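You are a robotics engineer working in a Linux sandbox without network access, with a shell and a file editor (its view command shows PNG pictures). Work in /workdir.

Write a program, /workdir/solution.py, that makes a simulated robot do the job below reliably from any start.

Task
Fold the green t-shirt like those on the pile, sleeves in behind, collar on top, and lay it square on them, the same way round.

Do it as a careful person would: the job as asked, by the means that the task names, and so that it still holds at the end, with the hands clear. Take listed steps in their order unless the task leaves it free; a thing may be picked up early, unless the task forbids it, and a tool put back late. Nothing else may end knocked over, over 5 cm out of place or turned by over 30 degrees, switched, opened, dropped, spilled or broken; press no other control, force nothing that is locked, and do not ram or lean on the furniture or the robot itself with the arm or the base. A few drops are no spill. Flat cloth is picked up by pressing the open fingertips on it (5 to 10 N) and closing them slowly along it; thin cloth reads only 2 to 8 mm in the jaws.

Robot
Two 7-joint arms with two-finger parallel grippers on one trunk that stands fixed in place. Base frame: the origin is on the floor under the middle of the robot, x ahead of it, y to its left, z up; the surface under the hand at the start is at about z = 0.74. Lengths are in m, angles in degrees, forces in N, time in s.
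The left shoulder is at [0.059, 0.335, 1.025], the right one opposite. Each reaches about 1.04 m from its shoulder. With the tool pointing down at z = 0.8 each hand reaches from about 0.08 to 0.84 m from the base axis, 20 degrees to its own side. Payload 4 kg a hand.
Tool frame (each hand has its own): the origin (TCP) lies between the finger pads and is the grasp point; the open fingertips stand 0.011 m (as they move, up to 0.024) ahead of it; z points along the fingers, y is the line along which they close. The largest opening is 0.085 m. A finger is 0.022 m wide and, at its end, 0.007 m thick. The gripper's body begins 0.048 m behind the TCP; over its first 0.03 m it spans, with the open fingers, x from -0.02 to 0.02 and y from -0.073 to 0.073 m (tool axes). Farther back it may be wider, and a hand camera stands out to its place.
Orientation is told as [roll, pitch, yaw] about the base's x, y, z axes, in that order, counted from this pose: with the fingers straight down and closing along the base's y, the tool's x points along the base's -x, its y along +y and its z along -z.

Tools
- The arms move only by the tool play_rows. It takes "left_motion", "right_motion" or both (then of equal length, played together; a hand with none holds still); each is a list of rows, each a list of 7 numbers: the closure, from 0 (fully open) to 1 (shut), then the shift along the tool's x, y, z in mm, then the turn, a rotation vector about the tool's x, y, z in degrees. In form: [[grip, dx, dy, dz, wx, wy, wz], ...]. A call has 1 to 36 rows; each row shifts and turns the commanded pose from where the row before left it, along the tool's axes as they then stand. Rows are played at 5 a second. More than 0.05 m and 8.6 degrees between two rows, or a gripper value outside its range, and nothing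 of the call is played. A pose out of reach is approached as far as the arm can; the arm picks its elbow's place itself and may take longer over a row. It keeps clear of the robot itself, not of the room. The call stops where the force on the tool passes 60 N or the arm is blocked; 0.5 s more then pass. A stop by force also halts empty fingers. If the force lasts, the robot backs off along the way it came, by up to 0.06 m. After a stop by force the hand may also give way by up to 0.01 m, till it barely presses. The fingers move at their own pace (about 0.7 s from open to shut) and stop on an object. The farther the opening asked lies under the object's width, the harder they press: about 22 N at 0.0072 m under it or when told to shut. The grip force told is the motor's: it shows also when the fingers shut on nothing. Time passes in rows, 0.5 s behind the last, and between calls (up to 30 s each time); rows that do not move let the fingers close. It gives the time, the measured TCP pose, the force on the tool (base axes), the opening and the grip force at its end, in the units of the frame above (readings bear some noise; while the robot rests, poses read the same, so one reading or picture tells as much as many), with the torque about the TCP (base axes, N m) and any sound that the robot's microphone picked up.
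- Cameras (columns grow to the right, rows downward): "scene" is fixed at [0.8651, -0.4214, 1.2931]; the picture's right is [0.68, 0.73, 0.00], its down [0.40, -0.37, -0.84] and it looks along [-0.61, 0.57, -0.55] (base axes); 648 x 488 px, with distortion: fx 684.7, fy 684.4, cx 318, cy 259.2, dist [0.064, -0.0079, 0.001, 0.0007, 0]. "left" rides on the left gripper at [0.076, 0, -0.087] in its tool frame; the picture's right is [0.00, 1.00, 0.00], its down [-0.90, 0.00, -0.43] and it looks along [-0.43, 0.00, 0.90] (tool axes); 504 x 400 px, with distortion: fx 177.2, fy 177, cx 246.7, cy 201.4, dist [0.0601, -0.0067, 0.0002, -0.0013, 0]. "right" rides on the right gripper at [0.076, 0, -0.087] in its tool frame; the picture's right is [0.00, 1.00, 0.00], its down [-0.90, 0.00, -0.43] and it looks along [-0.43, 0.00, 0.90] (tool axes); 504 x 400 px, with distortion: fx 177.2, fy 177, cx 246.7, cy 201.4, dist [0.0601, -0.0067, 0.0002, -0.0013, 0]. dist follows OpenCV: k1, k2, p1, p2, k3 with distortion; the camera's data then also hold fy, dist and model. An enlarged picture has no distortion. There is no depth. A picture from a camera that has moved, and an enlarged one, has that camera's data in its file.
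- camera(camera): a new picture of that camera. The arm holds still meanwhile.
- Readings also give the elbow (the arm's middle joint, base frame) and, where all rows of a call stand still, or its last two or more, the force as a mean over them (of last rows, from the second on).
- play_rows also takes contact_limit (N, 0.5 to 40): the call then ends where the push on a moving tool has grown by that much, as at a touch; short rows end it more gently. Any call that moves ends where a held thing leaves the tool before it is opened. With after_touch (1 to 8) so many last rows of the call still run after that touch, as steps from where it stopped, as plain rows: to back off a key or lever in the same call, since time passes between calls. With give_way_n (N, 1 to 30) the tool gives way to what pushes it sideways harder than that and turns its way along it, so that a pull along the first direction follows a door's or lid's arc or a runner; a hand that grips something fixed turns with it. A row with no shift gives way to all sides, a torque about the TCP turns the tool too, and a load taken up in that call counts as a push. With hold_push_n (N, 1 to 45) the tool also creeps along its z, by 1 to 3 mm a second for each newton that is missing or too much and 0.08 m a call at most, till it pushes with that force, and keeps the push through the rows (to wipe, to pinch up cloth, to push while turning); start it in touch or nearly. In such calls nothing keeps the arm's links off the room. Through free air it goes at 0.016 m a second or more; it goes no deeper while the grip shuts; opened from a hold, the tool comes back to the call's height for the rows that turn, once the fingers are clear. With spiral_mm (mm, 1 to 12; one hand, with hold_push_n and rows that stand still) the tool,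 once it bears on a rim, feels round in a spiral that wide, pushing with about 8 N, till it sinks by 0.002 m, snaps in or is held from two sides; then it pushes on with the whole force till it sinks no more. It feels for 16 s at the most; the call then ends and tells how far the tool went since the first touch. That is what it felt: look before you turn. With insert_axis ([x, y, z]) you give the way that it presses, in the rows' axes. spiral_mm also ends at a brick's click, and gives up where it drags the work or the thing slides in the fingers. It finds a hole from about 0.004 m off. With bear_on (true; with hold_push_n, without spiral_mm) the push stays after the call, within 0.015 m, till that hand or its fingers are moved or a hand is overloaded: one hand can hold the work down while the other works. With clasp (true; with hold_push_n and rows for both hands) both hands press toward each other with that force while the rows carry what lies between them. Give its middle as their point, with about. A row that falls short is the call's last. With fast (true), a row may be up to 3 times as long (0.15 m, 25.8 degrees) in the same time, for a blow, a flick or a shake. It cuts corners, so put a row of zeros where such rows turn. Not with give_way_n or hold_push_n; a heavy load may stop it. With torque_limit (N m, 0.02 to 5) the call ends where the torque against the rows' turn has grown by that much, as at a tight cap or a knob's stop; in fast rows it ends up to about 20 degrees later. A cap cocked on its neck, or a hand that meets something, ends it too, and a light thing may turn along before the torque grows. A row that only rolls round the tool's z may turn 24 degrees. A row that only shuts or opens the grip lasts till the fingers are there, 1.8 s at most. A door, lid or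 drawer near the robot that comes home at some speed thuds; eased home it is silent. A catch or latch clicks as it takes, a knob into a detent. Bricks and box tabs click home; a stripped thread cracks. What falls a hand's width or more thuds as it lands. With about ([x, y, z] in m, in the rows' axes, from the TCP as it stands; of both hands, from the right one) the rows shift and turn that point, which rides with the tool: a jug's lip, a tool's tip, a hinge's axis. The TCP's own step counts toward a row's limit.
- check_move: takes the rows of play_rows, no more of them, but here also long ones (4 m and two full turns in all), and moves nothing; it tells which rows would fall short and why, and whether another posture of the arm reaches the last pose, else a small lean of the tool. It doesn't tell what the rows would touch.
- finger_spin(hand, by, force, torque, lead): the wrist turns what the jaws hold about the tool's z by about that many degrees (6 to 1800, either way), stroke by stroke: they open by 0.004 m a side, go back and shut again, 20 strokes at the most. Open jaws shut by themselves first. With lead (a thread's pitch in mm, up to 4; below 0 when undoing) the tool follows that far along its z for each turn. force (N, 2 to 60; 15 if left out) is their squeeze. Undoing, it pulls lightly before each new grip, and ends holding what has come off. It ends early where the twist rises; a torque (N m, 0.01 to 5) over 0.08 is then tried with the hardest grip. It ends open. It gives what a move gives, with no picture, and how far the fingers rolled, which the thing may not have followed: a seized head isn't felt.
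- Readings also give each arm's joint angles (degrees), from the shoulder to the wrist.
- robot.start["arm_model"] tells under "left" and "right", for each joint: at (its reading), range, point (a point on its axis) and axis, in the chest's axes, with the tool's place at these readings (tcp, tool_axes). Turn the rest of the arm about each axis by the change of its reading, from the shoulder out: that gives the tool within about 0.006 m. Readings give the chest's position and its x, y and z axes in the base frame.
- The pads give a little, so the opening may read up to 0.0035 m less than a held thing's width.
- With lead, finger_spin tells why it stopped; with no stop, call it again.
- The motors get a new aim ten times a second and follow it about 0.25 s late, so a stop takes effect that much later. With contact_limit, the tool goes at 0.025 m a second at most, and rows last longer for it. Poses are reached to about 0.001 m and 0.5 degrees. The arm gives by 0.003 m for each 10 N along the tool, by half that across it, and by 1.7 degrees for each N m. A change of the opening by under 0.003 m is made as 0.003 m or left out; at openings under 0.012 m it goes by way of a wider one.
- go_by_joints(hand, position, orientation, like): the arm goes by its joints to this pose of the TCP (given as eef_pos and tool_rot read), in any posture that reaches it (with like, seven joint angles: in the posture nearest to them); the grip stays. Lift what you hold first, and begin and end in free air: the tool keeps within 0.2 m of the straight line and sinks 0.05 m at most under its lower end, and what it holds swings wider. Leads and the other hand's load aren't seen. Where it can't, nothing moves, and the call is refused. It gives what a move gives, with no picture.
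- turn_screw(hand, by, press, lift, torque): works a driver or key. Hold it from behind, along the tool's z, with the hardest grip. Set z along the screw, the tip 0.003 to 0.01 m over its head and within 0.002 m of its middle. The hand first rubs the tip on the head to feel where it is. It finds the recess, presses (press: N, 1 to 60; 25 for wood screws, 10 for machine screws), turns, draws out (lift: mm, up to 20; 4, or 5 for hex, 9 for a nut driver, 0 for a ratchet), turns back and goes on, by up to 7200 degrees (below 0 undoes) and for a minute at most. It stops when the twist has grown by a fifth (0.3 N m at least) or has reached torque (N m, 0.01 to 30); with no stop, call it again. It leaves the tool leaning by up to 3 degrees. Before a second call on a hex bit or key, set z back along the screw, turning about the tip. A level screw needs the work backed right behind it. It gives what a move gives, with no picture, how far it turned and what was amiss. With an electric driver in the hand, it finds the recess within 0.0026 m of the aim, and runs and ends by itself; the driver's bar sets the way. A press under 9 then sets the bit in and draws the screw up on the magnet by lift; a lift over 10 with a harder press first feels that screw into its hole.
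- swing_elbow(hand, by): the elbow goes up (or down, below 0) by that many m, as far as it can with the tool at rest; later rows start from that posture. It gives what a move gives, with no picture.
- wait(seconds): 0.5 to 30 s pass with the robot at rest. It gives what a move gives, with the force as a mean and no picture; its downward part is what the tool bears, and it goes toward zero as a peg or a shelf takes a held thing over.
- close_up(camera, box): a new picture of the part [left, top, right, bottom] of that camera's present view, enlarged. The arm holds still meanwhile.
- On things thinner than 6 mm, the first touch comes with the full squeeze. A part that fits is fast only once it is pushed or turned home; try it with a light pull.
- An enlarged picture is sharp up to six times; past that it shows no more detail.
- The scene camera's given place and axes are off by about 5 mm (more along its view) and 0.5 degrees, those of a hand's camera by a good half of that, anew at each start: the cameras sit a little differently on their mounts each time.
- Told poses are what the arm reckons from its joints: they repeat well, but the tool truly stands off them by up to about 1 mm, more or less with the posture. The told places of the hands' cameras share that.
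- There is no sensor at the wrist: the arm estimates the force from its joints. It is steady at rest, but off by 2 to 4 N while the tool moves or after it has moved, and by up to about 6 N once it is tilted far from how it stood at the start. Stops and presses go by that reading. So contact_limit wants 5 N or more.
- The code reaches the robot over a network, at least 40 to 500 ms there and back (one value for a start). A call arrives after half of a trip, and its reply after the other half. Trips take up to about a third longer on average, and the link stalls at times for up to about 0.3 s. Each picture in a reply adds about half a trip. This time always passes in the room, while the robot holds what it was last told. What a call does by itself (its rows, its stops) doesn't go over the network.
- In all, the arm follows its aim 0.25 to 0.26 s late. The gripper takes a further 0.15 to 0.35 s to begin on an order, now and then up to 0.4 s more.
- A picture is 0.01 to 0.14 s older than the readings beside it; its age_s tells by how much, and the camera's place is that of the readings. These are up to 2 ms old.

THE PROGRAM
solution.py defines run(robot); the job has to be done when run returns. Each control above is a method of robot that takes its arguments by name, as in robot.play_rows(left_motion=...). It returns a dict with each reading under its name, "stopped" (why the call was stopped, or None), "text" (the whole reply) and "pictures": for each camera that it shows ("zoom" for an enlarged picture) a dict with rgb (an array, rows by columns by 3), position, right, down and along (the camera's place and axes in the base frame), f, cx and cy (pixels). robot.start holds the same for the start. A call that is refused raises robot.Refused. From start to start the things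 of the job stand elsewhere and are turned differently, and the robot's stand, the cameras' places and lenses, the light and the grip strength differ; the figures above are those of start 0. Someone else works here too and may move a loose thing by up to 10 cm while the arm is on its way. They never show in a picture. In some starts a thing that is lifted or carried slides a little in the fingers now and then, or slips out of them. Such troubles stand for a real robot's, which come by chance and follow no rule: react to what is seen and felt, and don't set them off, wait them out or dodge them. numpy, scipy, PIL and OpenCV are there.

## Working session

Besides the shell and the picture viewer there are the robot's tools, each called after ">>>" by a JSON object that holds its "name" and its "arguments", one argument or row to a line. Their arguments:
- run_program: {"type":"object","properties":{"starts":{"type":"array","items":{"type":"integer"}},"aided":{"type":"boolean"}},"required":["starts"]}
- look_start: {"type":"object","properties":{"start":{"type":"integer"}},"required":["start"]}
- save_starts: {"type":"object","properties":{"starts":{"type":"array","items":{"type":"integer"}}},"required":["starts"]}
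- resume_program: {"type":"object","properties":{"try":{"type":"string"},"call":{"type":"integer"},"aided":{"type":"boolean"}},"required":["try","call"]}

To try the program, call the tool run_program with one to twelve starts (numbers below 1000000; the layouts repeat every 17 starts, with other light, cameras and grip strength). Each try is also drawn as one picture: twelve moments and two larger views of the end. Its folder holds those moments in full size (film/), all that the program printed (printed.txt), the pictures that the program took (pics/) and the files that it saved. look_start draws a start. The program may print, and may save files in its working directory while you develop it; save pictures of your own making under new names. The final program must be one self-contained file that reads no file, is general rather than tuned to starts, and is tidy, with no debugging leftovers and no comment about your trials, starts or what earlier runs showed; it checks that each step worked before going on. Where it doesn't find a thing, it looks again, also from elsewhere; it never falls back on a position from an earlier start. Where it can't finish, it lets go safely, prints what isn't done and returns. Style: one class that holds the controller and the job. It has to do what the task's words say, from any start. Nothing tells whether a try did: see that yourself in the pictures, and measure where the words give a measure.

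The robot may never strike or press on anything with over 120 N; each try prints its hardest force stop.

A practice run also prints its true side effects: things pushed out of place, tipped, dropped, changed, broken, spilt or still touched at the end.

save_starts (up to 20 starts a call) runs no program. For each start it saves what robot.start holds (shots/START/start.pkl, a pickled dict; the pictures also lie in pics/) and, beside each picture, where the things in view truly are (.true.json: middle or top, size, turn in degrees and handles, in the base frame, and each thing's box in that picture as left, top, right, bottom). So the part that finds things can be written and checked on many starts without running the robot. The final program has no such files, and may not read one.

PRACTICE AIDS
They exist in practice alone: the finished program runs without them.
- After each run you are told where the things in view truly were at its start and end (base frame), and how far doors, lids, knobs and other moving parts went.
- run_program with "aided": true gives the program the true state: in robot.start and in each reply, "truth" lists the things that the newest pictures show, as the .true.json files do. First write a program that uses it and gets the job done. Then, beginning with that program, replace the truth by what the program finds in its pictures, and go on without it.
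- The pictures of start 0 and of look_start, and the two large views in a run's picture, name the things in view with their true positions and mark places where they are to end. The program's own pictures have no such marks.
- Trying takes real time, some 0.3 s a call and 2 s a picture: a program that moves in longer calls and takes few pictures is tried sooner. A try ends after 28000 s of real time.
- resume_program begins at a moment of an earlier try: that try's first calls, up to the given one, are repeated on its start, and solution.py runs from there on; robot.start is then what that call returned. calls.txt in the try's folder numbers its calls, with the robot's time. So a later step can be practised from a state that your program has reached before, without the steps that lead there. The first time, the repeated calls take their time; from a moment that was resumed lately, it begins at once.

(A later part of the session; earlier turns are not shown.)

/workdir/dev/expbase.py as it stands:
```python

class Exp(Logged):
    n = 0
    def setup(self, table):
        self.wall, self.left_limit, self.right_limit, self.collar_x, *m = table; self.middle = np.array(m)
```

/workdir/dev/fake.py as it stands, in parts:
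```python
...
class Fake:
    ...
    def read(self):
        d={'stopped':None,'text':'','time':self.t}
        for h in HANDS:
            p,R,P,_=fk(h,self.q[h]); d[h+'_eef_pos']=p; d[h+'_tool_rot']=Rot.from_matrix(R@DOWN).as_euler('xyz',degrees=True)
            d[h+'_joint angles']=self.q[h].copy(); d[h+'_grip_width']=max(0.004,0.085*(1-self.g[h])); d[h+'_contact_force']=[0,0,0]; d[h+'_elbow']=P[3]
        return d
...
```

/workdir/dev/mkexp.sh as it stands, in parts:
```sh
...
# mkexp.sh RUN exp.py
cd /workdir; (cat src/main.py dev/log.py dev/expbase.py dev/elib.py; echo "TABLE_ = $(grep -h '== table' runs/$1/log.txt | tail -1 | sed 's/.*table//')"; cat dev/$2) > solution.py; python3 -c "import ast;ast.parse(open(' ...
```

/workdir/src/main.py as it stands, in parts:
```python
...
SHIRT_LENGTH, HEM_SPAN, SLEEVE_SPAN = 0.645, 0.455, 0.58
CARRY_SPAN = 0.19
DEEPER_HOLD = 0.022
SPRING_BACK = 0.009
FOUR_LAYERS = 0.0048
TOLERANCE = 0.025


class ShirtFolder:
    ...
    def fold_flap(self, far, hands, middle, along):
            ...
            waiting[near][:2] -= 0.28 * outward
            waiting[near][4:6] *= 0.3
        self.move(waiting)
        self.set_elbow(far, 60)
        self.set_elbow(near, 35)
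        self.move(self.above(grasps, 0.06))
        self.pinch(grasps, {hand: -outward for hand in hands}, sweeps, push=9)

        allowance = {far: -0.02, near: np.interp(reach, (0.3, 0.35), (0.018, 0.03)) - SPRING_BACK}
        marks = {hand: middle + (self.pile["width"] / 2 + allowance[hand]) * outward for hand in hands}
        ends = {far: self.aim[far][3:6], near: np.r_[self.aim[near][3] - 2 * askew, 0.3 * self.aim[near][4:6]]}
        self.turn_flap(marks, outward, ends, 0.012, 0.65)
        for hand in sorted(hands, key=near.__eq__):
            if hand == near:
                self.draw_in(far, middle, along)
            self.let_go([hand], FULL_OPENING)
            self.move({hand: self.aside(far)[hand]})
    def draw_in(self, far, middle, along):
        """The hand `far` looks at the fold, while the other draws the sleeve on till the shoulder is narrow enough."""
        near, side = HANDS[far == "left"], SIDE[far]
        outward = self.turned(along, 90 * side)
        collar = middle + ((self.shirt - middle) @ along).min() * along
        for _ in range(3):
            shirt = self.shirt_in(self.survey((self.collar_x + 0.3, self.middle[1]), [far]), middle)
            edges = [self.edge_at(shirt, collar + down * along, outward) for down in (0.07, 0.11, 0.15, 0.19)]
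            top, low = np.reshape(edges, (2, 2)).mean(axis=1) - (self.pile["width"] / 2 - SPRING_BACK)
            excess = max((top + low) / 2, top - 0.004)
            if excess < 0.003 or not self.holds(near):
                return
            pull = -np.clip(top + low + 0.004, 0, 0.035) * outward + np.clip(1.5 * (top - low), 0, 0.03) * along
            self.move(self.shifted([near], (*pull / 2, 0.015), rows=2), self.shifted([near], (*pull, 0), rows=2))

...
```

View /workdir/pics/f.png

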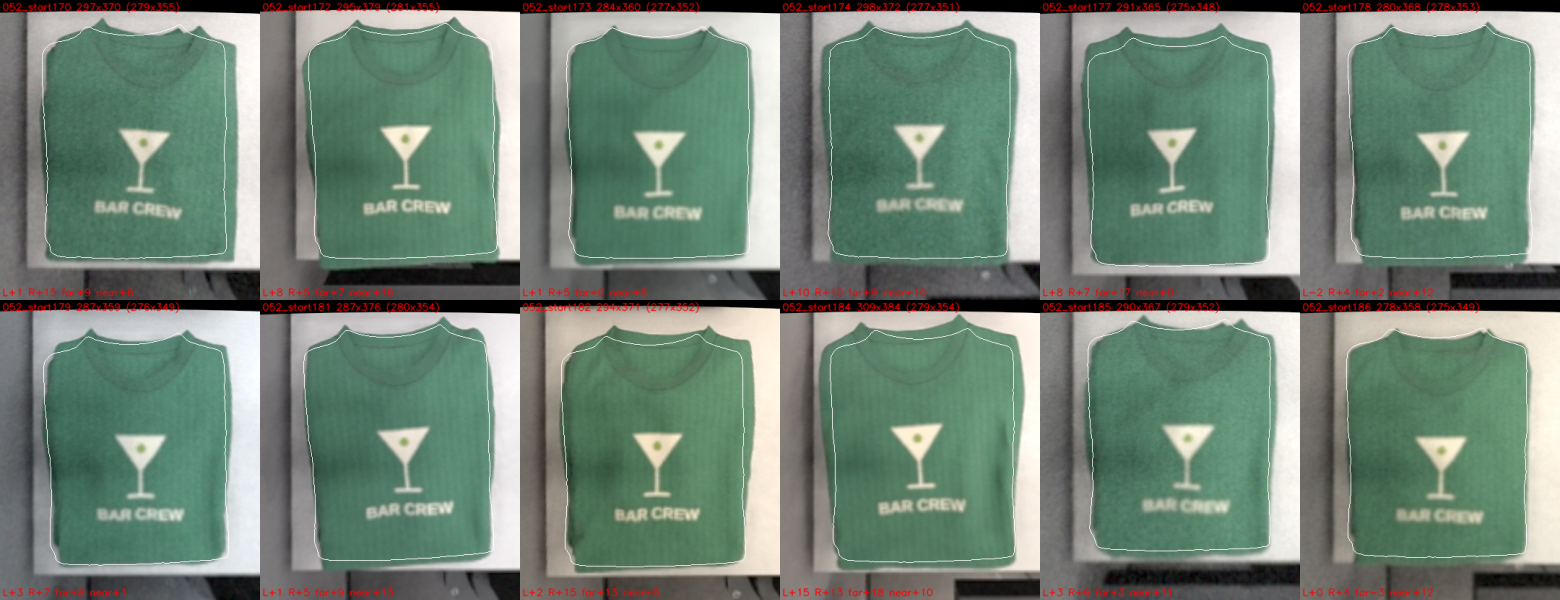

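```bash
cd /workdir; python3 - <<'E'
s=open('src/main.py').read()
s=s.replace('''CARRY_SPAN = 0.19
DEEPER_HOLD = 0.022
SPRING_BACK = 0.009
FOUR_LAYERS = 0.0048
TOLERANCE = 0.025
''','''CARRY_SPAN = 0.19  # between the hands on the folded shirt
DEEPER_HOLD = 0.022  # the left hand holds the hem this much farther in while the shirt is spread
SPRING_BACK = {"left": 0.011, "right": 0.014}  # a side fold widens by this when it is let go
FOUR_LAYERS = 0.0048  # the least opening of fingers that hold both faces of the hem fold
TOLERANCE = 0.025
''')
s=s.replace("(0.018, 0.03)) - SPRING_BACK}","(0.018, 0.03)) - SPRING_BACK[far]}")
s=s.replace('(self.pile["width"] / 2 - SPRING_BACK)','(self.pile["width"] / 2 - SPRING_BACK[far])')
open('src/main.py','w').write(s)
E
grep -n SPRING_BACK src/main.py; awk 'length>120{print FILENAME": "FNR}' src/main.py; python3 -m pyflakes src/main.py 2>&1 | head; cp src/main.py solution.py; cp src/main.py src/main_053.py; python3 -c "import solution"
```

```text
28:SPRING_BACK = {"left": 0.011, "right": 0.014}  # a side fold widens by this when it is let go
630:        allowance = {far: -0.02, near: np.interp(reach, (0.3, 0.35), (0.018, 0.03)) - SPRING_BACK[far]}
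648:            top, low = np.reshape(edges, (2, 2)).mean(axis=1) - (self.pile["width"] / 2 - SPRING_BACK[far])
python3.13: No module named pyflakes
```

>>> {"name": "run_program", "arguments": {
  "starts": [187,188,189,190,191,192,193,194,195,196,197,198]
}}

```text
start 187: the program ran to its end; ended at 303 s after 127 calls; force stops 0; side effects: none; picture: runs/053_start187/film.png
truly, at the start (base frame, m): green t-shirt middle [0.545, -0.055, 0.753], its own corners (two of the hem, then the upper outer ends) [[0.748, -0.272, 0.742], [0.734, 0.151, 0.741], [0.41, 0.195, 0.751], [0.444, -0.291, 0.777]], the middle of its top edge [0.408, -0.049, 0.742], 45% lying open; small martini glass middle [0.667, -0.395, 0.796], turned 90.0 degrees; folded green t-shirt middle [0.523, 0.426, 0.769], turned -89.0 degrees; folded green t-shirt middle [0.541, 0.431, 0.749], turned -91.0 degrees; napkin middle [0.479, -0.495, 0.74], its own corners [[0.345, -0.359, 0.741], [0.341, -0.619, 0.742], [0.604, -0.626, 0.741], [0.608, -0.366, 0.741]], 100% lying open; carafe stopper middle [0.66, -0.468, 0.758], turned 90.0 degrees; small holder middle [0.66, -0.496, 0.746], turned -90.0 degrees; atomiser cap middle [0.66, -0.522, 0.764], turned 90.0 degrees
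truly, at the end (base frame, m): green t-shirt middle [0.506, 0.419, 0.792], its own corners (two of the hem, then the upper outer ends) [[0.631, 0.486, 0.781], [0.638, 0.337, 0.781], [0.59, 0.353, 0.795], [0.612, 0.432, 0.8]], the middle of its top edge [0.689, 0.41, 0.781], 29% lying open; folded green t-shirt middle [0.523, 0.426, 0.769], turned -89.0 degrees; folded green t-shirt middle [0.541, 0.431, 0.749], turned -91.0 degrees; small martini glass middle [0.667, -0.395, 0.796], turned 90.0 degrees
The shirt lies folded on the pile.

start 188: the program ran to its end; ended at 301 s after 116 calls; force stops 0; side effects: none; picture: runs/053_start188/film.png
truly, at the start (base frame, m): green t-shirt middle [0.415, -0.084, 0.753], its own corners (two of the hem, then the upper outer ends) [[0.589, -0.326, 0.742], [0.628, 0.093, 0.741], [0.315, 0.182, 0.75], [0.284, -0.305, 0.777]], the middle of its top edge [0.281, -0.06, 0.742], 45% lying open; small martini glass middle [0.567, -0.445, 0.796], turned 90.0 degrees; carafe stopper middle [0.56, -0.518, 0.758], turned 90.0 degrees; small holder middle [0.56, -0.546, 0.746], turned -90.0 degrees; atomiser cap middle [0.56, -0.572, 0.764], turned 90.0 degrees; folded green t-shirt middle [0.423, 0.376, 0.769], turned -89.0 degrees; napkin middle [0.379, -0.545, 0.74], its own corners [[0.245, -0.409, 0.741], [0.241, -0.669, 0.742], [0.504, -0.676, 0.741], [0.508, -0.416, 0.741]], 100% lying open; folded green t-shirt middle [0.441, 0.381, 0.749], turned -91.0 degrees; copper cup middle [0.567, -0.646, 0.761], turned 90.0 degrees
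truly, at the end (base frame, m): green t-shirt middle [0.393, 0.375, 0.793], its own corners (two of the hem, then the upper outer ends) [[0.514, 0.425, 0.781], [0.534, 0.343, 0.782], [0.45, 0.298, 0.788], [0.475, 0.361, 0.804]], the middle of its top edge [0.582, 0.386, 0.781], 27% lying open; folded green t-shirt middle [0.423, 0.376, 0.769], turned -89.0 degrees; folded green t-shirt middle [0.441, 0.381, 0.749], turned -91.0 degrees; small martini glass middle [0.567, -0.445, 0.796], turned 90.0 degrees
The shirt lies folded on the pile.

start 189: the program ran to its end; ended at 303 s after 124 calls; force stops 0; side effects: none; picture: runs/053_start189/film.png
truly, at the start (base frame, m): green t-shirt middle [0.42, -0.125, 0.753], its own corners (two of the hem, then the upper outer ends) [[0.604, -0.359, 0.742], [0.624, 0.061, 0.741], [0.308, 0.136, 0.751], [0.299, -0.351, 0.777]], the middle of its top edge [0.284, -0.107, 0.742], 45% lying open; small martini glass middle [0.567, -0.495, 0.796], turned 90.0 degrees; folded green t-shirt middle [0.409, 0.33, 0.769], turned -88.0 degrees; folded green t-shirt middle [0.425, 0.336, 0.749], turned -90.0 degrees; carafe stopper middle [0.56, -0.568, 0.758], turned 90.0 degrees
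truly, at the end (base frame, m): green t-shirt middle [0.386, 0.324, 0.793], its own corners (two of the hem, then the upper outer ends) [[0.526, 0.421, 0.781], [0.535, 0.243, 0.781], [0.458, 0.36, 0.785], [0.452, 0.293, 0.802]], the middle of its top edge [0.57, 0.325, 0.781], 29% lying open; folded green t-shirt middle [0.409, 0.33, 0.769], turned -88.0 degrees; folded green t-shirt middle [0.425, 0.336, 0.749], turned -90.0 degrees
The shirt lies folded on the pile.

start 190: the program ran to its end; ended at 286 s after 128 calls; force stops 0; side effects: none; picture: runs/053_start190/film.png
truly, at the start (base frame, m): green t-shirt middle [0.497, -0.049, 0.753], its own corners (two of the hem, then the upper outer ends) [[0.69, -0.276, 0.742], [0.697, 0.148, 0.741], [0.376, 0.208, 0.75], [0.385, -0.28, 0.777]], the middle of its top edge [0.361, -0.036, 0.742], 45% lying open; folded green t-shirt middle [0.473, 0.426, 0.769], turned -89.0 degrees; folded green t-shirt middle [0.491, 0.431, 0.749], turned -91.0 degrees; small martini glass middle [0.617, -0.395, 0.796], turned 90.0 degrees
truly, at the end (base frame, m): green t-shirt middle [0.456, 0.423, 0.792], its own corners (two of the hem, then the upper outer ends) [[0.582, 0.497, 0.781], [0.606, 0.356, 0.781], [0.536, 0.454, 0.786], [0.53, 0.403, 0.791]], the middle of its top edge [0.643, 0.427, 0.781], 28% lying open; small martini glass middle [0.617, -0.395, 0.796], turned 90.0 degrees; folded green t-shirt middle [0.473, 0.426, 0.769], turned -89.0 degrees; folded green t-shirt middle [0.491, 0.431, 0.749], turned -91.0 degrees
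The shirt lies folded on the pile.

start 191: the program ran to its end; ended at 279 s after 119 calls; force stops 0; side effects: none; picture: runs/053_start191/film.png
truly, at the start (base frame, m): green t-shirt middle [0.498, -0.004, 0.753], its own corners (two of the hem, then the upper outer ends) [[0.702, -0.221, 0.742], [0.684, 0.2, 0.741], [0.362, 0.246, 0.75], [0.398, -0.241, 0.777]], the middle of its top edge [0.361, 0.001, 0.742], 45% lying open; folded green t-shirt middle [0.46, 0.479, 0.769], turned -90.0 degrees; folded green t-shirt middle [0.477, 0.482, 0.749], turned -93.0 degrees; small martini glass middle [0.617, -0.345, 0.796], turned 90.0 degrees; laundry basket middle [0.83, 0.49, 0.777], turned -90.0 degrees
truly, at the end (base frame, m): green t-shirt middle [0.44, 0.473, 0.793], its own corners (two of the hem, then the upper outer ends) [[0.552, 0.538, 0.781], [0.598, 0.393, 0.781], [0.503, 0.479, 0.786], [0.539, 0.503, 0.809]], the middle of its top edge [0.61, 0.442, 0.781], 28% lying open; small martini glass middle [0.617, -0.345, 0.796], turned 90.0 degrees; folded green t-shirt middle [0.46, 0.479, 0.769], turned -90.0 degrees; folded green t-shirt middle [0.477, 0.482, 0.749], turned -93.0 degrees; napkin middle [0.429, -0.445, 0.74], its own corners [[0.295, -0.309, 0.741], [0.291, -0.569, 0.742], [0.554, -0.576, 0.741], [0.558, -0.316, 0.741]], 100% lying open
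The shirt lies folded on the pile.

start 192: the program ran to its end; ended at 285 s after 117 calls; force stops 0; side effects: none; picture: runs/053_start192/film.png
truly, at the start (base frame, m): green t-shirt middle [0.445, -0.116, 0.753], its own corners (two of the hem, then the upper outer ends) [[0.674, -0.307, 0.742], [0.608, 0.112, 0.741], [0.282, 0.116, 0.75], [0.374, -0.362, 0.778]], the middle of its top edge [0.308, -0.127, 0.742], 45% lying open; small martini glass middle [0.567, -0.445, 0.796], turned 90.0 degrees; folded green t-shirt middle [0.423, 0.376, 0.769], turned -89.0 degrees; folded green t-shirt middle [0.441, 0.381, 0.749], turned -91.0 degrees; carafe stopper middle [0.56, -0.518, 0.758], turned 90.0 degrees; small holder middle [0.56, -0.546, 0.746], turned -90.0 degrees; atomiser cap middle [0.56, -0.572, 0.764], turned 90.0 degrees; napkin middle [0.379, -0.545, 0.74], its own corners [[0.245, -0.409, 0.741], [0.241, -0.669, 0.742], [0.504, -0.676, 0.741], [0.508, -0.416, 0.741]], 100% lying open
truly, at the end (base frame, m): green t-shirt middle [0.401, 0.372, 0.792], its own corners (two of the hem, then the upper outer ends) [[0.534, 0.447, 0.781], [0.543, 0.302, 0.781], [0.473, 0.334, 0.784], [0.448, 0.326, 0.796]], the middle of its top edge [0.587, 0.368, 0.781], 29% lying open; folded green t-shirt middle [0.423, 0.376, 0.769], turned -89.0 degrees; folded green t-shirt middle [0.441, 0.381, 0.749], turned -91.0 degrees; small martini glass middle [0.567, -0.445, 0.796], turned 90.0 degrees
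The shirt lies folded on the pile.

start 193: the program ran to its end; ended at 284 s after 139 calls; force stops 0; side effects: none; picture: runs/053_start193/film.png
truly, at the start (base frame, m): green t-shirt middle [0.402, -0.023, 0.753], its own corners (two of the hem, then the upper outer ends) [[0.601, -0.244, 0.742], [0.594, 0.18, 0.741], [0.272, 0.23, 0.751], [0.296, -0.257, 0.777]], the middle of its top edge [0.265, -0.014, 0.742], 45% lying open; small martini glass middle [0.567, -0.395, 0.796], turned 90.0 degrees; carafe stopper middle [0.56, -0.468, 0.758], turned 90.0 degrees; small holder middle [0.56, -0.496, 0.746], turned -90.0 degrees; atomiser cap middle [0.56, -0.522, 0.764], turned 90.0 degrees; napkin middle [0.379, -0.495, 0.74], its own corners [[0.245, -0.359, 0.741], [0.241, -0.619, 0.742], [0.504, -0.626, 0.741], [0.508, -0.366, 0.741]], 100% lying open; folded green t-shirt middle [0.423, 0.426, 0.769], turned -89.0 degrees; folded green t-shirt middle [0.441, 0.431, 0.749], turned -91.0 degrees
truly, at the end (base frame, m): green t-shirt middle [0.434, -0.094, 0.759], its own corners (two of the hem, then the upper outer ends) [[0.417, -0.076, 0.762], [0.351, -0.068, 0.78], [0.371, -0.001, 0.75], [0.381, -0.153, 0.759]], the middle of its top edge [0.242, -0.035, 0.742], 19% lying open; folded green t-shirt middle [0.423, 0.426, 0.769], turned -89.0 degrees; folded green t-shirt middle [0.441, 0.431, 0.749], turned -91.0 degrees
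Stopped: the left hand holds no cloth. Not done: laying it on the pile, having it square on the pile.

start 194: the program ran to its end; ended at 261 s after 120 calls; force stops 0; side effects: none; picture: runs/053_start194/film.png
truly, at the start (base frame, m): green t-shirt middle [0.538, -0.135, 0.753], its own corners (two of the hem, then the upper outer ends) [[0.718, -0.372, 0.742], [0.747, 0.051, 0.741], [0.43, 0.129, 0.75], [0.413, -0.359, 0.778]], the middle of its top edge [0.402, -0.115, 0.742], 46% lying open; folded green t-shirt middle [0.524, 0.326, 0.769], turned -89.0 degrees; folded green t-shirt middle [0.541, 0.331, 0.749], turned -91.0 degrees; small martini glass middle [0.667, -0.495, 0.796], turned 90.0 degrees; carafe stopper middle [0.66, -0.568, 0.758], turned 90.0 degrees; napkin middle [0.478, -0.595, 0.74], its own corners [[0.345, -0.459, 0.741], [0.341, -0.719, 0.742], [0.604, -0.726, 0.741], [0.608, -0.466, 0.741]], 100% lying open
truly, at the end (base frame, m): green t-shirt middle [0.508, 0.323, 0.794], its own corners (two of the hem, then the upper outer ends) [[0.655, 0.407, 0.781], [0.673, 0.225, 0.787], [0.587, 0.319, 0.803], [0.601, 0.374, 0.798]], the middle of its top edge [0.676, 0.305, 0.781], 28% lying open; folded green t-shirt middle [0.523, 0.326, 0.769], turned -89.0 degrees; folded green t-shirt middle [0.541, 0.331, 0.749], turned -91.0 degrees
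The shirt lies folded on the pile.

start 195: the program ran to its end; ended at 293 s after 118 calls; force stops 0; side effects: none; picture: runs/053_start195/film.png
truly, at the start (base frame, m): green t-shirt middle [0.42, 0.023, 0.753], its own corners (two of the hem, then the upper outer ends) [[0.624, -0.194, 0.742], [0.606, 0.226, 0.741], [0.285, 0.273, 0.75], [0.32, -0.213, 0.778]], the middle of its top edge [0.283, 0.028, 0.742], 45% lying open; folded green t-shirt middle [0.415, 0.482, 0.769], turned -89.0 degrees; folded green t-shirt middle [0.433, 0.488, 0.749], turned -91.0 degrees; laundry basket middle [0.78, 0.49, 0.777], turned -90.0 degrees; small martini glass middle [0.567, -0.345, 0.796], turned 90.0 degrees; carafe stopper middle [0.56, -0.418, 0.758], turned 90.0 degrees; napkin middle [0.378, -0.445, 0.74], its own corners [[0.245, -0.309, 0.741], [0.241, -0.569, 0.742], [0.504, -0.576, 0.741], [0.508, -0.316, 0.741]], 100% lying open; small holder middle [0.56, -0.446, 0.746], turned -90.0 degrees; atomiser cap middle [0.56, -0.472, 0.764], turned 90.0 degrees
truly, at the end (base frame, m): green t-shirt middle [0.4, 0.482, 0.794], its own corners (two of the hem, then the upper outer ends) [[0.515, 0.542, 0.783], [0.534, 0.423, 0.793], [0.46, 0.437, 0.784], [0.48, 0.548, 0.8]], the middle of its top edge [0.586, 0.48, 0.781], 28% lying open; folded green t-shirt middle [0.415, 0.482, 0.769], turned -89.0 degrees; folded green t-shirt middle [0.433, 0.488, 0.749], turned -91.0 degrees
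The shirt lies folded on the pile.

start 196: the program ran to its end; ended at 267 s after 117 calls; force stops 0; side effects: none; picture: runs/053_start196/film.png
truly, at the start (base frame, m): green t-shirt middle [0.485, -0.132, 0.753], its own corners (two of the hem, then the upper outer ends) [[0.673, -0.363, 0.742], [0.688, 0.06, 0.741], [0.368, 0.127, 0.751], [0.368, -0.361, 0.777]], the middle of its top edge [0.349, -0.117, 0.742], 45% lying open; small martini glass middle [0.617, -0.495, 0.796], turned 90.0 degrees; folded green t-shirt middle [0.474, 0.332, 0.769], turned -88.0 degrees; carafe stopper middle [0.61, -0.568, 0.758], turned 90.0 degrees; folded green t-shirt middle [0.491, 0.338, 0.749], turned -90.0 degrees; napkin middle [0.429, -0.595, 0.74], its own corners [[0.295, -0.459, 0.741], [0.291, -0.719, 0.742], [0.554, -0.726, 0.741], [0.558, -0.466, 0.741]], 100% lying open
truly, at the end (base frame, m): green t-shirt middle [0.45, 0.338, 0.794], its own corners (two of the hem, then the upper outer ends) [[0.584, 0.406, 0.789], [0.575, 0.285, 0.792], [0.535, 0.372, 0.784], [0.542, 0.353, 0.806]], the middle of its top edge [0.631, 0.344, 0.781], 28% lying open; folded green t-shirt middle [0.474, 0.332, 0.769], turned -88.0 degrees; folded green t-shirt middle [0.491, 0.338, 0.749], turned -90.0 degrees
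The shirt lies folded on the pile.

start 197: the program ran to its end; ended at 281 s after 115 calls; force stops 0; side effects: none; picture: runs/053_start197/film.png
truly, at the start (base frame, m): green t-shirt middle [0.399, 0.082, 0.753], its own corners (two of the hem, then the upper outer ends) [[0.594, -0.144, 0.742], [0.594, 0.277, 0.741], [0.276, 0.338, 0.75], [0.289, -0.15, 0.777]], the middle of its top edge [0.263, 0.093, 0.742], 45% lying open; folded green t-shirt middle [0.423, 0.526, 0.769], turned -89.0 degrees; folded green t-shirt middle [0.44, 0.531, 0.749], turned -91.0 degrees; small martini glass middle [0.567, -0.295, 0.796], turned 90.0 degrees
truly, at the end (base frame, m): green t-shirt middle [0.399, 0.525, 0.794], its own corners (two of the hem, then the upper outer ends) [[0.518, 0.623, 0.781], [0.536, 0.425, 0.781], [0.474, 0.545, 0.787], [0.472, 0.526, 0.803]], the middle of its top edge [0.593, 0.528, 0.781], 30% lying open; small martini glass middle [0.567, -0.295, 0.796], turned 90.0 degrees; folded green t-shirt middle [0.423, 0.526, 0.769], turned -89.0 degrees; napkin middle [0.379, -0.395, 0.74], its own corners [[0.245, -0.259, 0.741], [0.241, -0.519, 0.742], [0.504, -0.526, 0.741], [0.508, -0.266, 0.741]], 100% lying open; small holder middle [0.56, -0.396, 0.746], turned -90.0 degrees
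The shirt lies folded on the pile.

start 198: the program ran to its end; ended at 293 s after 112 calls; force stops 0; side effects: none; picture: runs/053_start198/film.png
truly, at the start (base frame, m): green t-shirt middle [0.539, -0.054, 0.753], its own corners (two of the hem, then the upper outer ends) [[0.74, -0.274, 0.742], [0.728, 0.147, 0.741], [0.407, 0.199, 0.75], [0.435, -0.289, 0.777]], the middle of its top edge [0.402, -0.046, 0.742], 45% lying open; small martini glass middle [0.667, -0.395, 0.796], turned 90.0 degrees; folded green t-shirt middle [0.523, 0.424, 0.769], turned -86.0 degrees; folded green t-shirt middle [0.538, 0.433, 0.749], turned -89.0 degrees; napkin middle [0.479, -0.495, 0.74], its own corners [[0.345, -0.359, 0.741], [0.341, -0.619, 0.742], [0.604, -0.626, 0.741], [0.608, -0.366, 0.741]], 100% lying open; carafe stopper middle [0.66, -0.468, 0.758], turned 90.0 degrees; small holder middle [0.66, -0.496, 0.746], turned -90.0 degrees; atomiser cap middle [0.66, -0.522, 0.764], turned 90.0 degrees
truly, at the end (base frame, m): green t-shirt middle [0.511, 0.421, 0.793], its own corners (two of the hem, then the upper outer ends) [[0.608, 0.473, 0.789], [0.643, 0.354, 0.781], [0.614, 0.417, 0.791], [0.616, 0.425, 0.803]], the middle of its top edge [0.707, 0.43, 0.781], 29% lying open; folded green t-shirt middle [0.523, 0.425, 0.769], turned -86.0 degrees; folded green t-shirt middle [0.538, 0.433, 0.749], turned -89.0 degrees; small martini glass middle [0.667, -0.395, 0.796], turned 90.0 degrees
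The shirt lies folded on the pile.
```

```bash
cd /workdir; python3 dev/final.py 053; ls runs/053_start193 runs/053_start193/pics | head -80; cut -c1-170 runs/053_start193/calls.txt | tail -75
```

```text
053_start187 L+3 R+11 far+5 near+6 292x362 (276x351)
053_start188 L+0 R-7 far+0 near+21 268x373 (276x352)
053_start189 L+4 R+21 far+1 near+18 307x376 (281x355)
053_start190 L+2 R+4 far+6 near+10 281x365 (274x348)
053_start191 L+1 R+14 far-6 near+12 286x351 (270x346)
053_start192 L+6 R+4 far+2 near+17 287x369 (276x349)
053_start193 L-4 R-7 far-6 near-8 263x332 (275x347)
053_start194 L+6 R+16 far-4 near+1 297x344 (274x347)
053_start195 L+2 R+6 far+8 near+9 287x370 (277x352)
053_start196 L+7 R-5 far-3 near+15 281x366 (279x354)
053_start197 L+12 R+12 far+5 near+16 303x375 (278x353)
053_start198 L-3 R+2 far+20 near+11 275x380 (276x349)
runs/053_start193:
calls.txt
film
film.png
pics
printed.txt
solution.py

runs/053_start193/pics:
000_left.json
000_left.png
000_right.json
000_right.png
000_scene.json
000_scene.png
003_left.json
003_left.png
004_right.json
004_right.png
007_left.json
007_left.png
009_left.json
009_left.png
010_right.json
010_right.png
013_left.json
013_left.png
014_right.json
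014_right.png
016_left.json
016_left.png
017_right.json
017_right.png
020_left.json
020_left.png
022_left.json
022_left.png
023_right.json
023_right.png
037_left.json
037_left.png
038_right.json
038_right.png
040_left.json
040_left.png
043_left.json
043_left.png
057_left.json
057_left.png
058_right.json
058_right.png
074_left.json
074_left.png
077_left.json
077_left.png
080_left.json
080_left.png
087_left.json
087_left.png
088_right.json
088_right.png
103_right.json
103_right.png
106_right.json
106_right.png
112_left.json
112_left.png
113_right.json
113_right.png
122_right.json
122_right.png
126_right.json
126_right.png
129_right.json
129_right.png
135_left.json
135_left.png
137_left.json
137_left.png
139_left.json
65 149.1 s play_rows
66 152.9 s go_by_joints
67 152.9 s camera
68 153.0 s camera
69 157.2 s play_rows
70 163.4 s go_by_joints
71 166.5 s go_by_joints
72 169.2 s play_rows
73 171.1 s play_rows
74 172.9 s play_rows
75 177.4 s play_rows
76 179.1 s play_rows
77 181.1 s play_rows
78 184.1 s play_rows
79 187.8 s go_by_joints
80 187.9 s camera
81 189.4 s play_rows
82 190.3 s play_rows
83 190.3 s camera
84 192.4 s play_rows
85 193.7 s play_rows
86 198.1 s play_rows
87 201.8 s go_by_joints
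88 201.8 s camera
89 201.9 s camera
90 205.7 s play_rows
91 207.2 s play_rows
92 209.1 s play_rows
93 214.4 s play_rows
94 216.1 s play_rows
95 218.3 s play_rows
96 220.0 s go_by_joints
97 220.0 s camera
98 221.6 s play_rows
99 222.3 s play_rows
100 222.4 s camera
101 223.9 s play_rows
102 224.7 s play_rows
103 224.8 s camera
104 226.3 s play_rows
105 228.2 s play_rows
106 230.1 s play_rows
107 233.5 s play_rows
108 233.6 s camera
109 236.8 s play_rows
110 236.9 s camera
111 238.2 s play_rows
112 238.3 s camera
113 242.2 s play_rows
114 244.5 s play_rows
115 246.8 s play_rows
116 247.6 s play_rows
117 248.8 s play_rows
118 250.5 s play_rows
119 251.4 s play_rows
120 252.6 s play_rows
121 254.4 s play_rows
122 255.1 s play_rows
123 256.3 s play_rows
124 258.1 s play_rows
125 260.9 s play_rows
126 262.8 s play_rows
127 265.1 s play_rows
128 268.1 s play_rows
129 268.8 s play_rows
130 270.0 s play_rows
131 272.3 s play_rows
132 273.0 s play_rows
133 274.2 s play_rows
134 276.5 s play_rows
135 277.3 s play_rows
136 278.6 s play_rows
137 280.9 s play_rows
138 281.7 s play_rows
139 284.2 s play_rows
```

View /workdir/runs/053_start193/film.png

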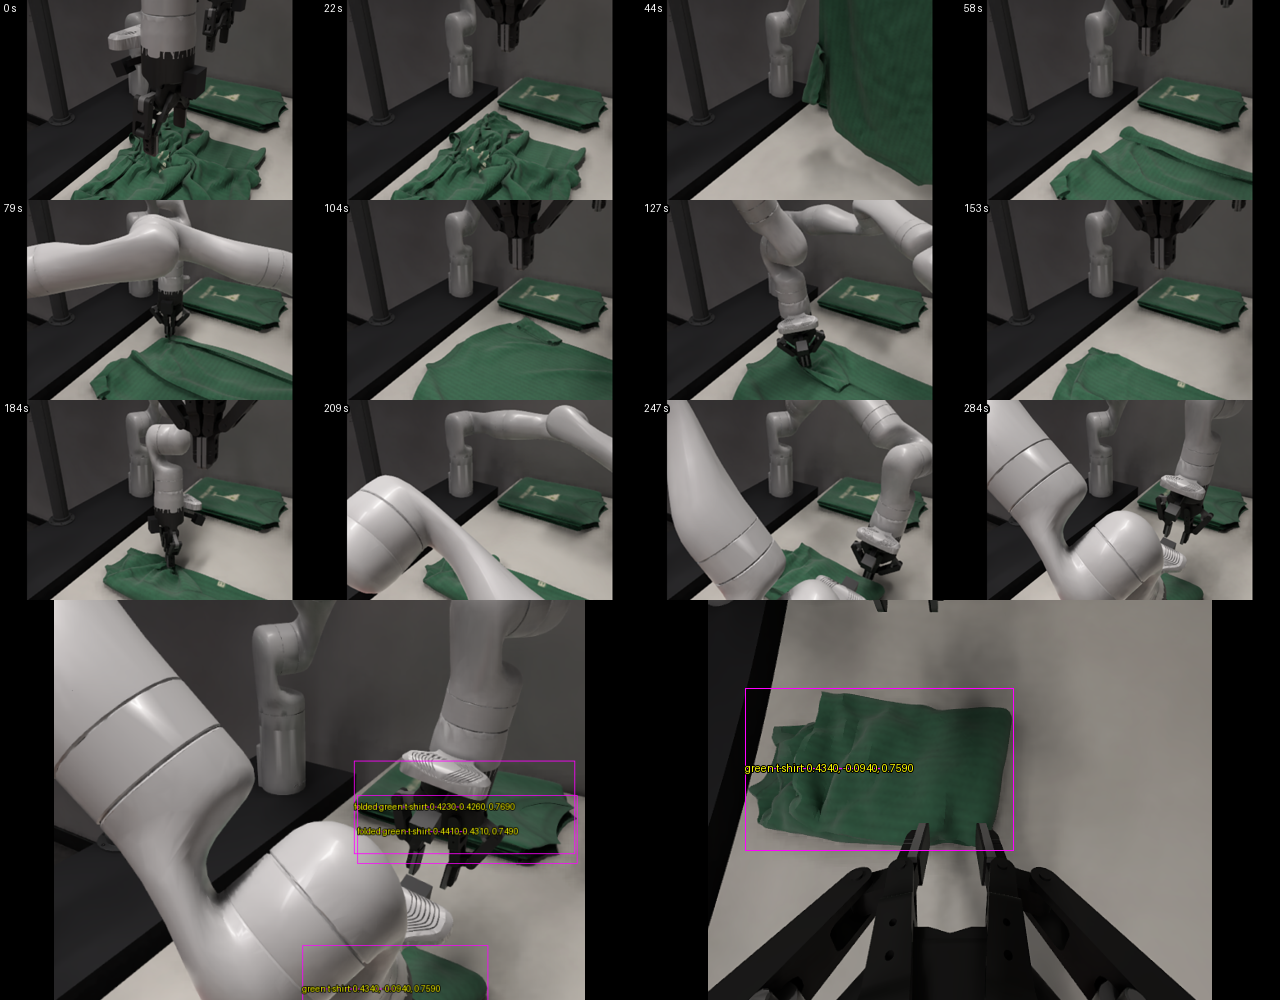

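```bash
cd /workdir; python3 - <<'E'
from PIL import Image, ImageDraw
import glob
fs=[f for f in sorted(glob.glob('runs/053_start193/pics/*.png')) if int(f.split('/')[-1][:3])>=57]
print(len(fs))
W,H=378,300
im=Image.new('RGB',(W*4,H*((len(fs)+3)//4)))
for i,f in enumerate(fs):
    a=Image.open(f).convert('RGB').resize((W,H)); ImageDraw.Draw(a).text((5,5),f.split('/')[-1],fill=(255,0,0)); im.paste(a,(i%4*W,i//4*H))
im.save('pics/m.png')
E
```

```text
17
```

View /workdir/pics/m.png

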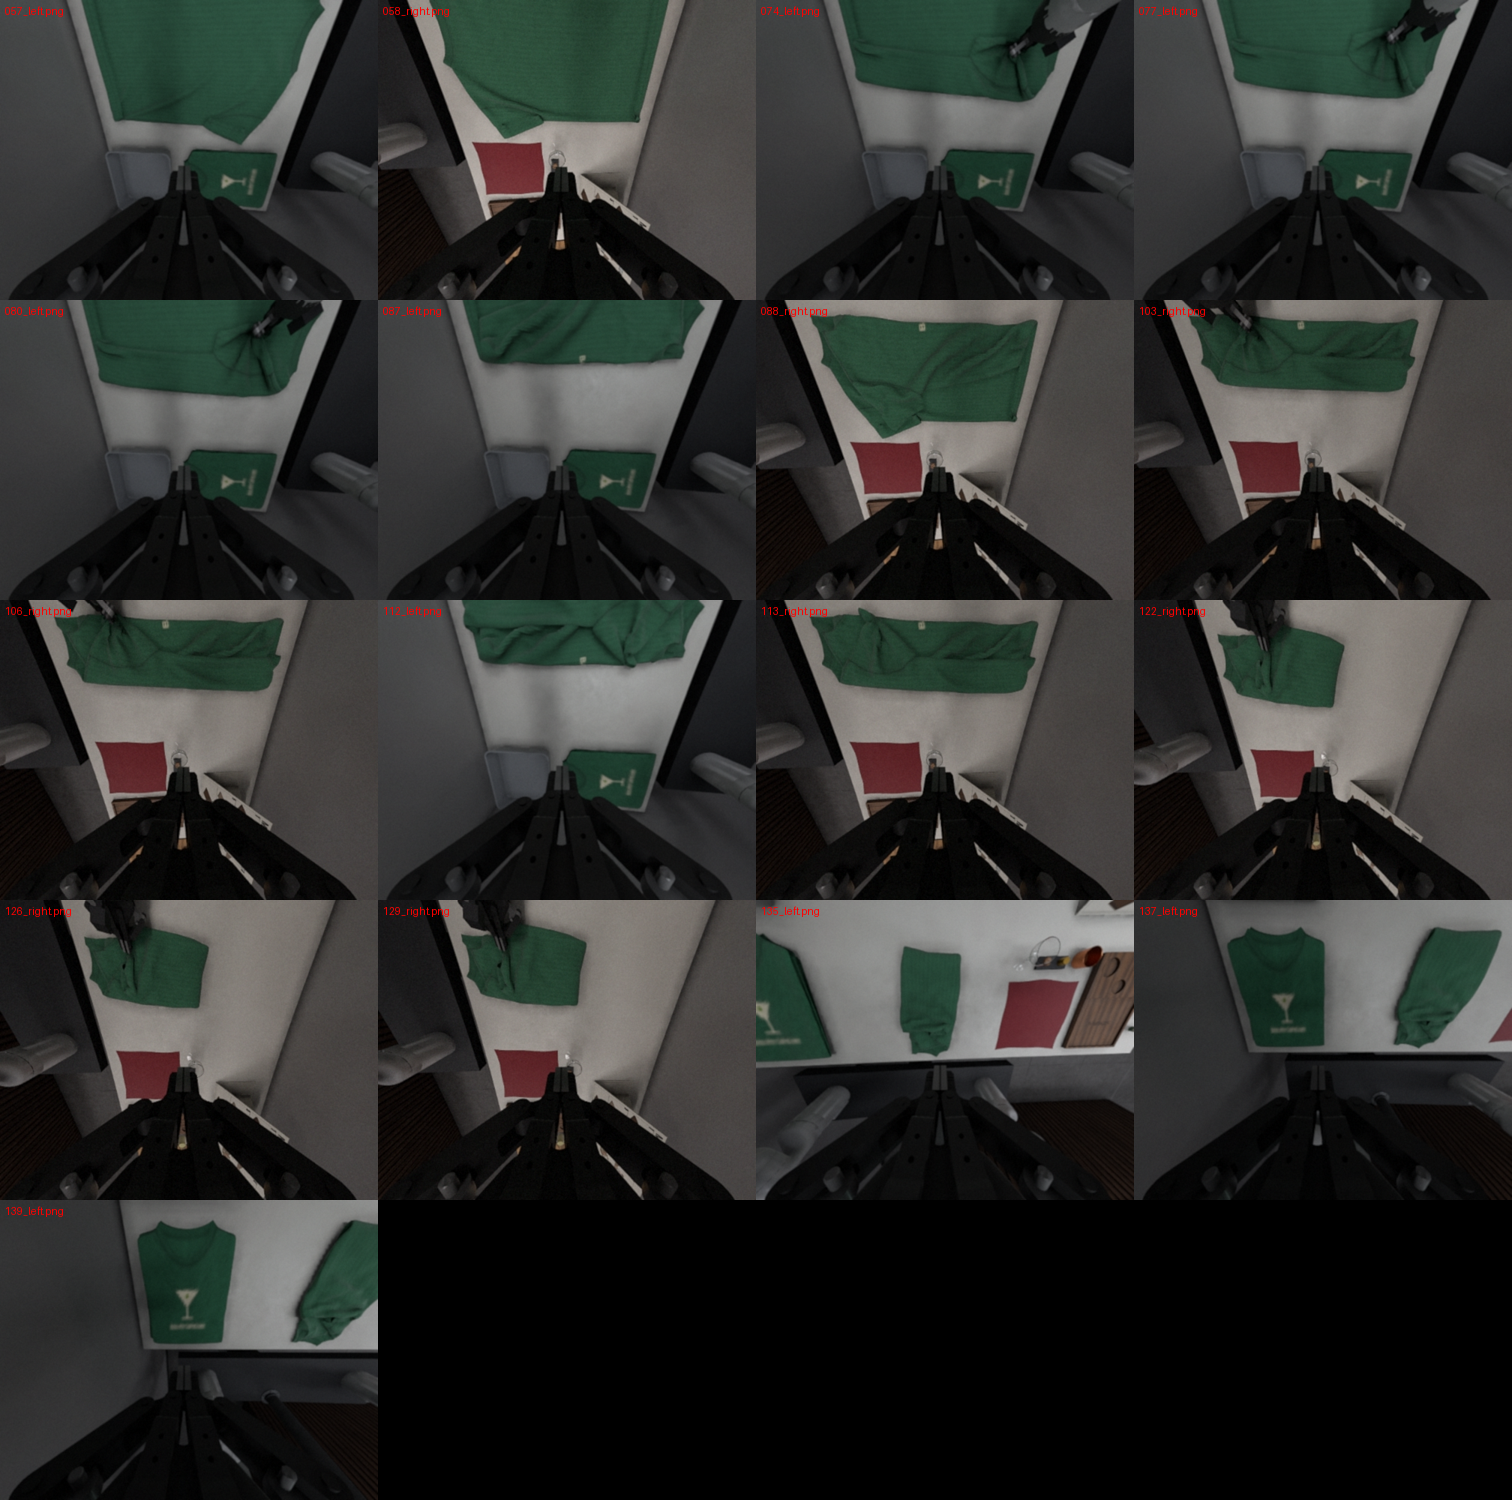

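View /workdir/pics/f.png

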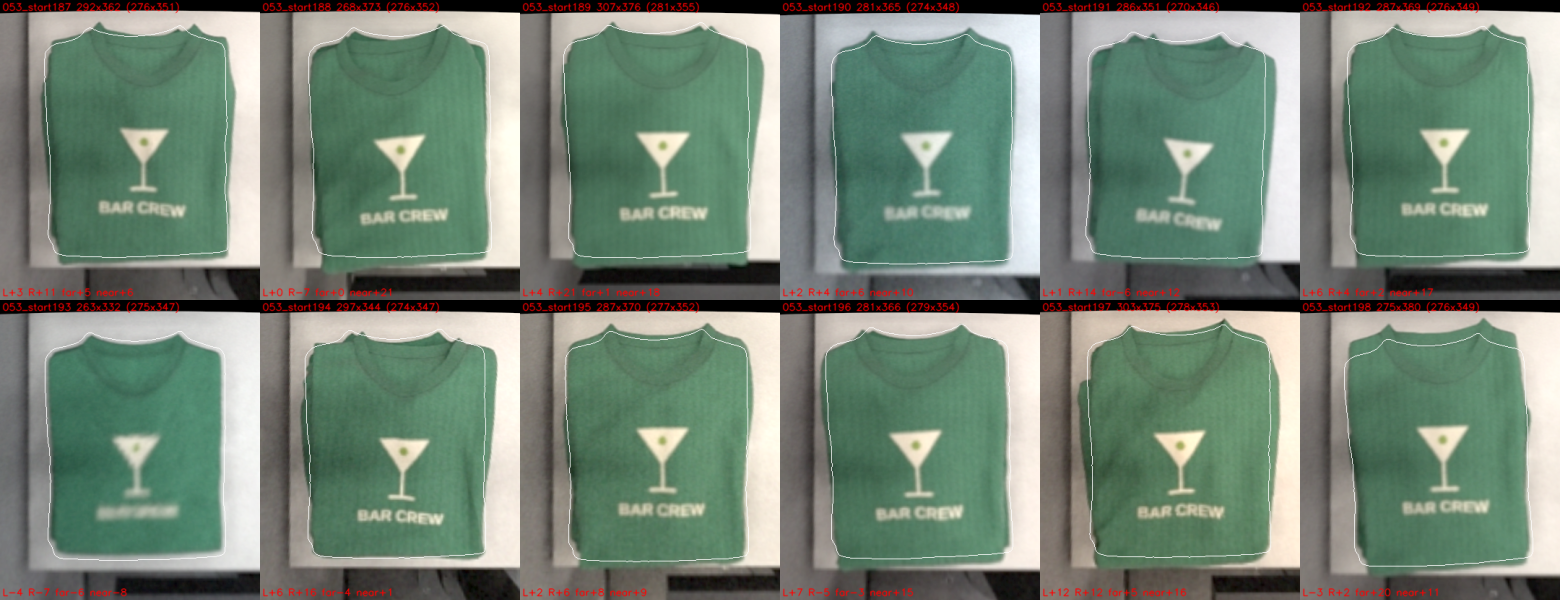

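```bash
cd /workdir; sed -n 44,70p runs/053_start193/calls.txt; cat dev/mkexp.sh; ls dev; cat dev/log.py; ls -t dev/e*.py | head -3; cat $(ls -t dev/e*.py | head -1)
```

```text
44 104.3 s camera
45 107.7 s play_rows
46 113.2 s go_by_joints
47 116.1 s go_by_joints
48 118.1 s play_rows
49 119.2 s play_rows
50 121.0 s play_rows
51 125.0 s play_rows
52 126.9 s play_rows
53 129.7 s play_rows
54 132.9 s play_rows
55 136.7 s go_by_joints
56 136.8 s camera
57 138.3 s play_rows
58 139.1 s play_rows
59 139.1 s camera
60 140.7 s play_rows
61 141.4 s play_rows
62 141.5 s camera
63 143.4 s play_rows
64 144.8 s play_rows
65 149.1 s play_rows
66 152.9 s go_by_joints
67 152.9 s camera
68 153.0 s camera
69 157.2 s play_rows
70 163.4 s go_by_joints
#!/bin/bash
# mkexp.sh RUN exp.py
cd /workdir; (cat src/main.py dev/log.py dev/expbase.py dev/elib.py; echo "TABLE_ = $(grep -h '== table' runs/$1/log.txt | tail -1 | sed 's/.*table//')"; cat dev/$2) > solution.py; python3 -c "import ast;ast.parse(open('solution.py').read())"
base.py
dry.py
e1.py
e10.py
e11.py
e12.py
e13.py
e2.py
e20.py
e21.py
e3.py
e30.py
e31.py
e4.py
e40.py
e41.py
e5.py
e50.py
e51.py
e52.py
e53.py
e54.py
e6.py
e7.py
e8.py
e9.py
elib.py
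ends.py
ex.py
expbase.py
fake.py
final.py
flap.py
fprof.py
fz.py
grips.py
half.py
hang.py
heapc.py
hemc.py
hemlib.py
kdry.py
kin.py
log.py
mk.py
mkexp.sh
mont.py
multi.py
one.py
pinches.py
pk.py
place.py
prof.py
profs.py
res_stack.py
skew.py
sl2.py
sleeves.pkl
sleeves.py
smooth.py
snaps.py
snapt.py
stages.py
table.py
tops.py
view.py
walls.py
walls2.py
zoom.py
zoom2.py
zsl.py


import pickle, time, traceback, os
T0 = time.time()
LOG = open("log.txt", "w", buffering=1)
def say(*a):
    print(*a, file=LOG)
def short(v):
    if isinstance(v, dict): return {k: short(x) for k, x in v.items()}
    if isinstance(v, (np.ndarray, list, tuple)) and np.size(v) < 12: return np.round(np.asarray(v, float), 3).tolist()
    if isinstance(v, (float, np.floating)): return round(float(v), 3)
    return v if not isinstance(v, np.ndarray) else v.shape

class Logged(ShirtFolder):
    tag = "v0"
    def move(self, *ways, **options):
        import sys
        who = sys._getframe(1).f_code.co_name
        try:
            return super().move(*ways, **options)
        finally:
            s = self.state
            say("%s t=%.1f real=%.0f" % (who, s["time"], time.time() - T0), (s["stopped"] or "")[:150], [l[:200] for l in s["text"].split("\n") if "reach" in l or "sound" in l or "clear" in l] or "")
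            for h in HANDS:
                m = self.measured(h)
                say("    ", h[0].upper(), np.round(m[:3], 3), np.round(m[3:6]).astype(int), "F", s[h + "_contact_force"], "w%.4f" % s[h + "_grip_width"], np.round(s[h + "_joint angles"]).astype(int))
            if who in ("quarter_turn", "spread") and self.holds("left") and self.holds("right"): self.snap(who)
            if who in ("stack", "lift_by_fold") and s["left_grip_width"] < 0.02:
                self.robot.camera(camera="scene")
            if who == "let_go" and self.tag in ("v5", "v6", "v7"):
                for h in [h for h in HANDS if h in ways[0]]: pickle.dump({"pic": self.robot.camera(camera=h)["pictures"][h]}, open("rel%s_%s.pkl" % (self.tag[1:], h), "wb"))
    n = 0
    def snap(self, label="", keep=False):
        self.n += 1
        r = self.robot.camera(camera="scene")
        tr = r.get("truth") or []
        t = {t["name"]: t for t in (tr["things"] if isinstance(tr, dict) else tr)}.get("green t-shirt")
        if t:
            a = self.aim["left"][:2] - self.aim["right"][:2]; a /= np.linalg.norm(a); n = np.array([a[1], -a[0]])
            c = (self.aim["left"][:2] + self.aim["right"][:2]) / 2; nk = np.array(t["neck"])
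            f = lambda p, s: "f%+4d v%4d z%4d" % (1000 * (p[:2] - nk[:2]) @ n, 1000 * s * (p[:2] - nk[:2]) @ a, 1000 * (p[2] - TABLE))
            say("snap %2d %-8s" % (self.n, label), "L", f(np.array(t["own_corners"][3]), 1), "| R", f(np.array(t["own_corners"][2]), -1), "| neck f%+4d l%+4d z%4d x%4d" % (1000 * (nk[:2] - c) @ n, 1000 * (nk[:2] - c) @ a, 1000 * (nk[2] - TABLE), 1000 * nk[0]))
        if keep:
            im = np.ascontiguousarray(np.asarray(r["pictures"]["scene"]["rgb"])[..., ::-1])
            cv2.putText(im, "%d %s" % (self.n, label), (5, 25), 0, 0.9, (0, 0, 255), 2)
            cv2.imwrite("snap%02d.png" % self.n, im)
    def picture(self, hand):
        r = self.robot.camera(camera=hand)
        p = r["pictures"][hand]; p["position"] = p["position"] - np.r_[self.turned(self.camera_error[hand], self.aim[hand][3]), 0]
        name = "%s_%s.pkl" % (self.tag, hand)
        if os.path.exists(name):
            os.rename(name, next(n for n in ("%s%s_%s.pkl" % (self.tag, c, hand) for c in "abcdefghijklmnop") if not os.path.exists(n)))
        pickle.dump({"pic": r["pictures"][hand], "truth": r.get("truth")}, open(name, "wb"))
        tr = r.get("truth") or []
        t = {t["name"]: t for t in (tr["things"] if isinstance(tr, dict) else tr)}.get("green t-shirt")
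        if t and hand == "left": say("  view", self.tag, "own", t["own_corners"], "neck", t["neck"], "mid", t["centre"], "top", t["top_z"])
        return r["pictures"][hand]
    def edge_at(self, points, middle, along, aside=0.0):
        import sys
        r = super().edge_at(points, middle, along, aside)
        f = sys._getframe(1)
        if "draw_in" in (f.f_code.co_name, f.f_back.f_code.co_name): say("  == edge %+d" % (1000 * (r - self.pile["width"] / 2)))
        return r
    def calibrate_cameras(self):
        self.tag = "c"; super().calibrate_cameras(); say("  == cameras", {h: (1000 * e).round(1).tolist() for h, e in self.camera_error.items()})
    def withdraw(self):
        say(traceback.format_exc()); self.robot.camera(camera="scene")
        super().withdraw()
    def fold_side(self, far, *a):
        self.tag = "v5" if far == "left" else "v6"
        return super().fold_side(far, *a)
    def measure_pile(self):
        if self.tag == "v3": self.tag = "p0"
        super().measure_pile(); say("  == measure_pile", short(self.pile))
    def look_at_table(self, xy):
        super().look_at_table(xy); say("  == table", short([self.wall, self.left_limit, self.right_limit, self.collar_x, *self.middle]))
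def wrap(name, tag=None, show=False):
    base = getattr(Logged, name)
    def f(self, *a, **k):
        if tag: self.tag = tag
        r = base(self, *a, **k)
        if show: say("  ==", name, short(r) if not isinstance(r, tuple) else [short(x) for x in r])
        return r
    setattr(Logged, name, f)
for name, tag in (("find_things", "v1"), ("quarter_turn", "v3"), ("spread", "v4"), ("fold_hem", "v7"), ("stack", "v9"), ("check_stack", "v10")): wrap(name, tag)
for name in ("outline", "hem_corners", "body", "fold_edge"): wrap(name, show=True)
def run(robot):
    Logged(robot).work()
dev/e54.py
dev/e53.py
dev/e52.py
def run(robot):
    k = Logged(robot); k.state = robot.wait(seconds=0.5); k.aim = {h: k.measured(h) for h in HANDS}
    def both(t):
        k.tag = t; ps = k.survey(k.shirt.mean(axis=0))
        print(t, [(1000 * k.corner(k.shirt_in([p], k.shirt.mean(axis=0)), (1, SIDE[h]))).round().tolist() for p, h in zip(ps, HANDS)])
        k.measure_pile(); print(short(k.pile))
    k.find_things(); both("a"); k.calibrate_cameras(); print(k.camera_error); both("b")
```

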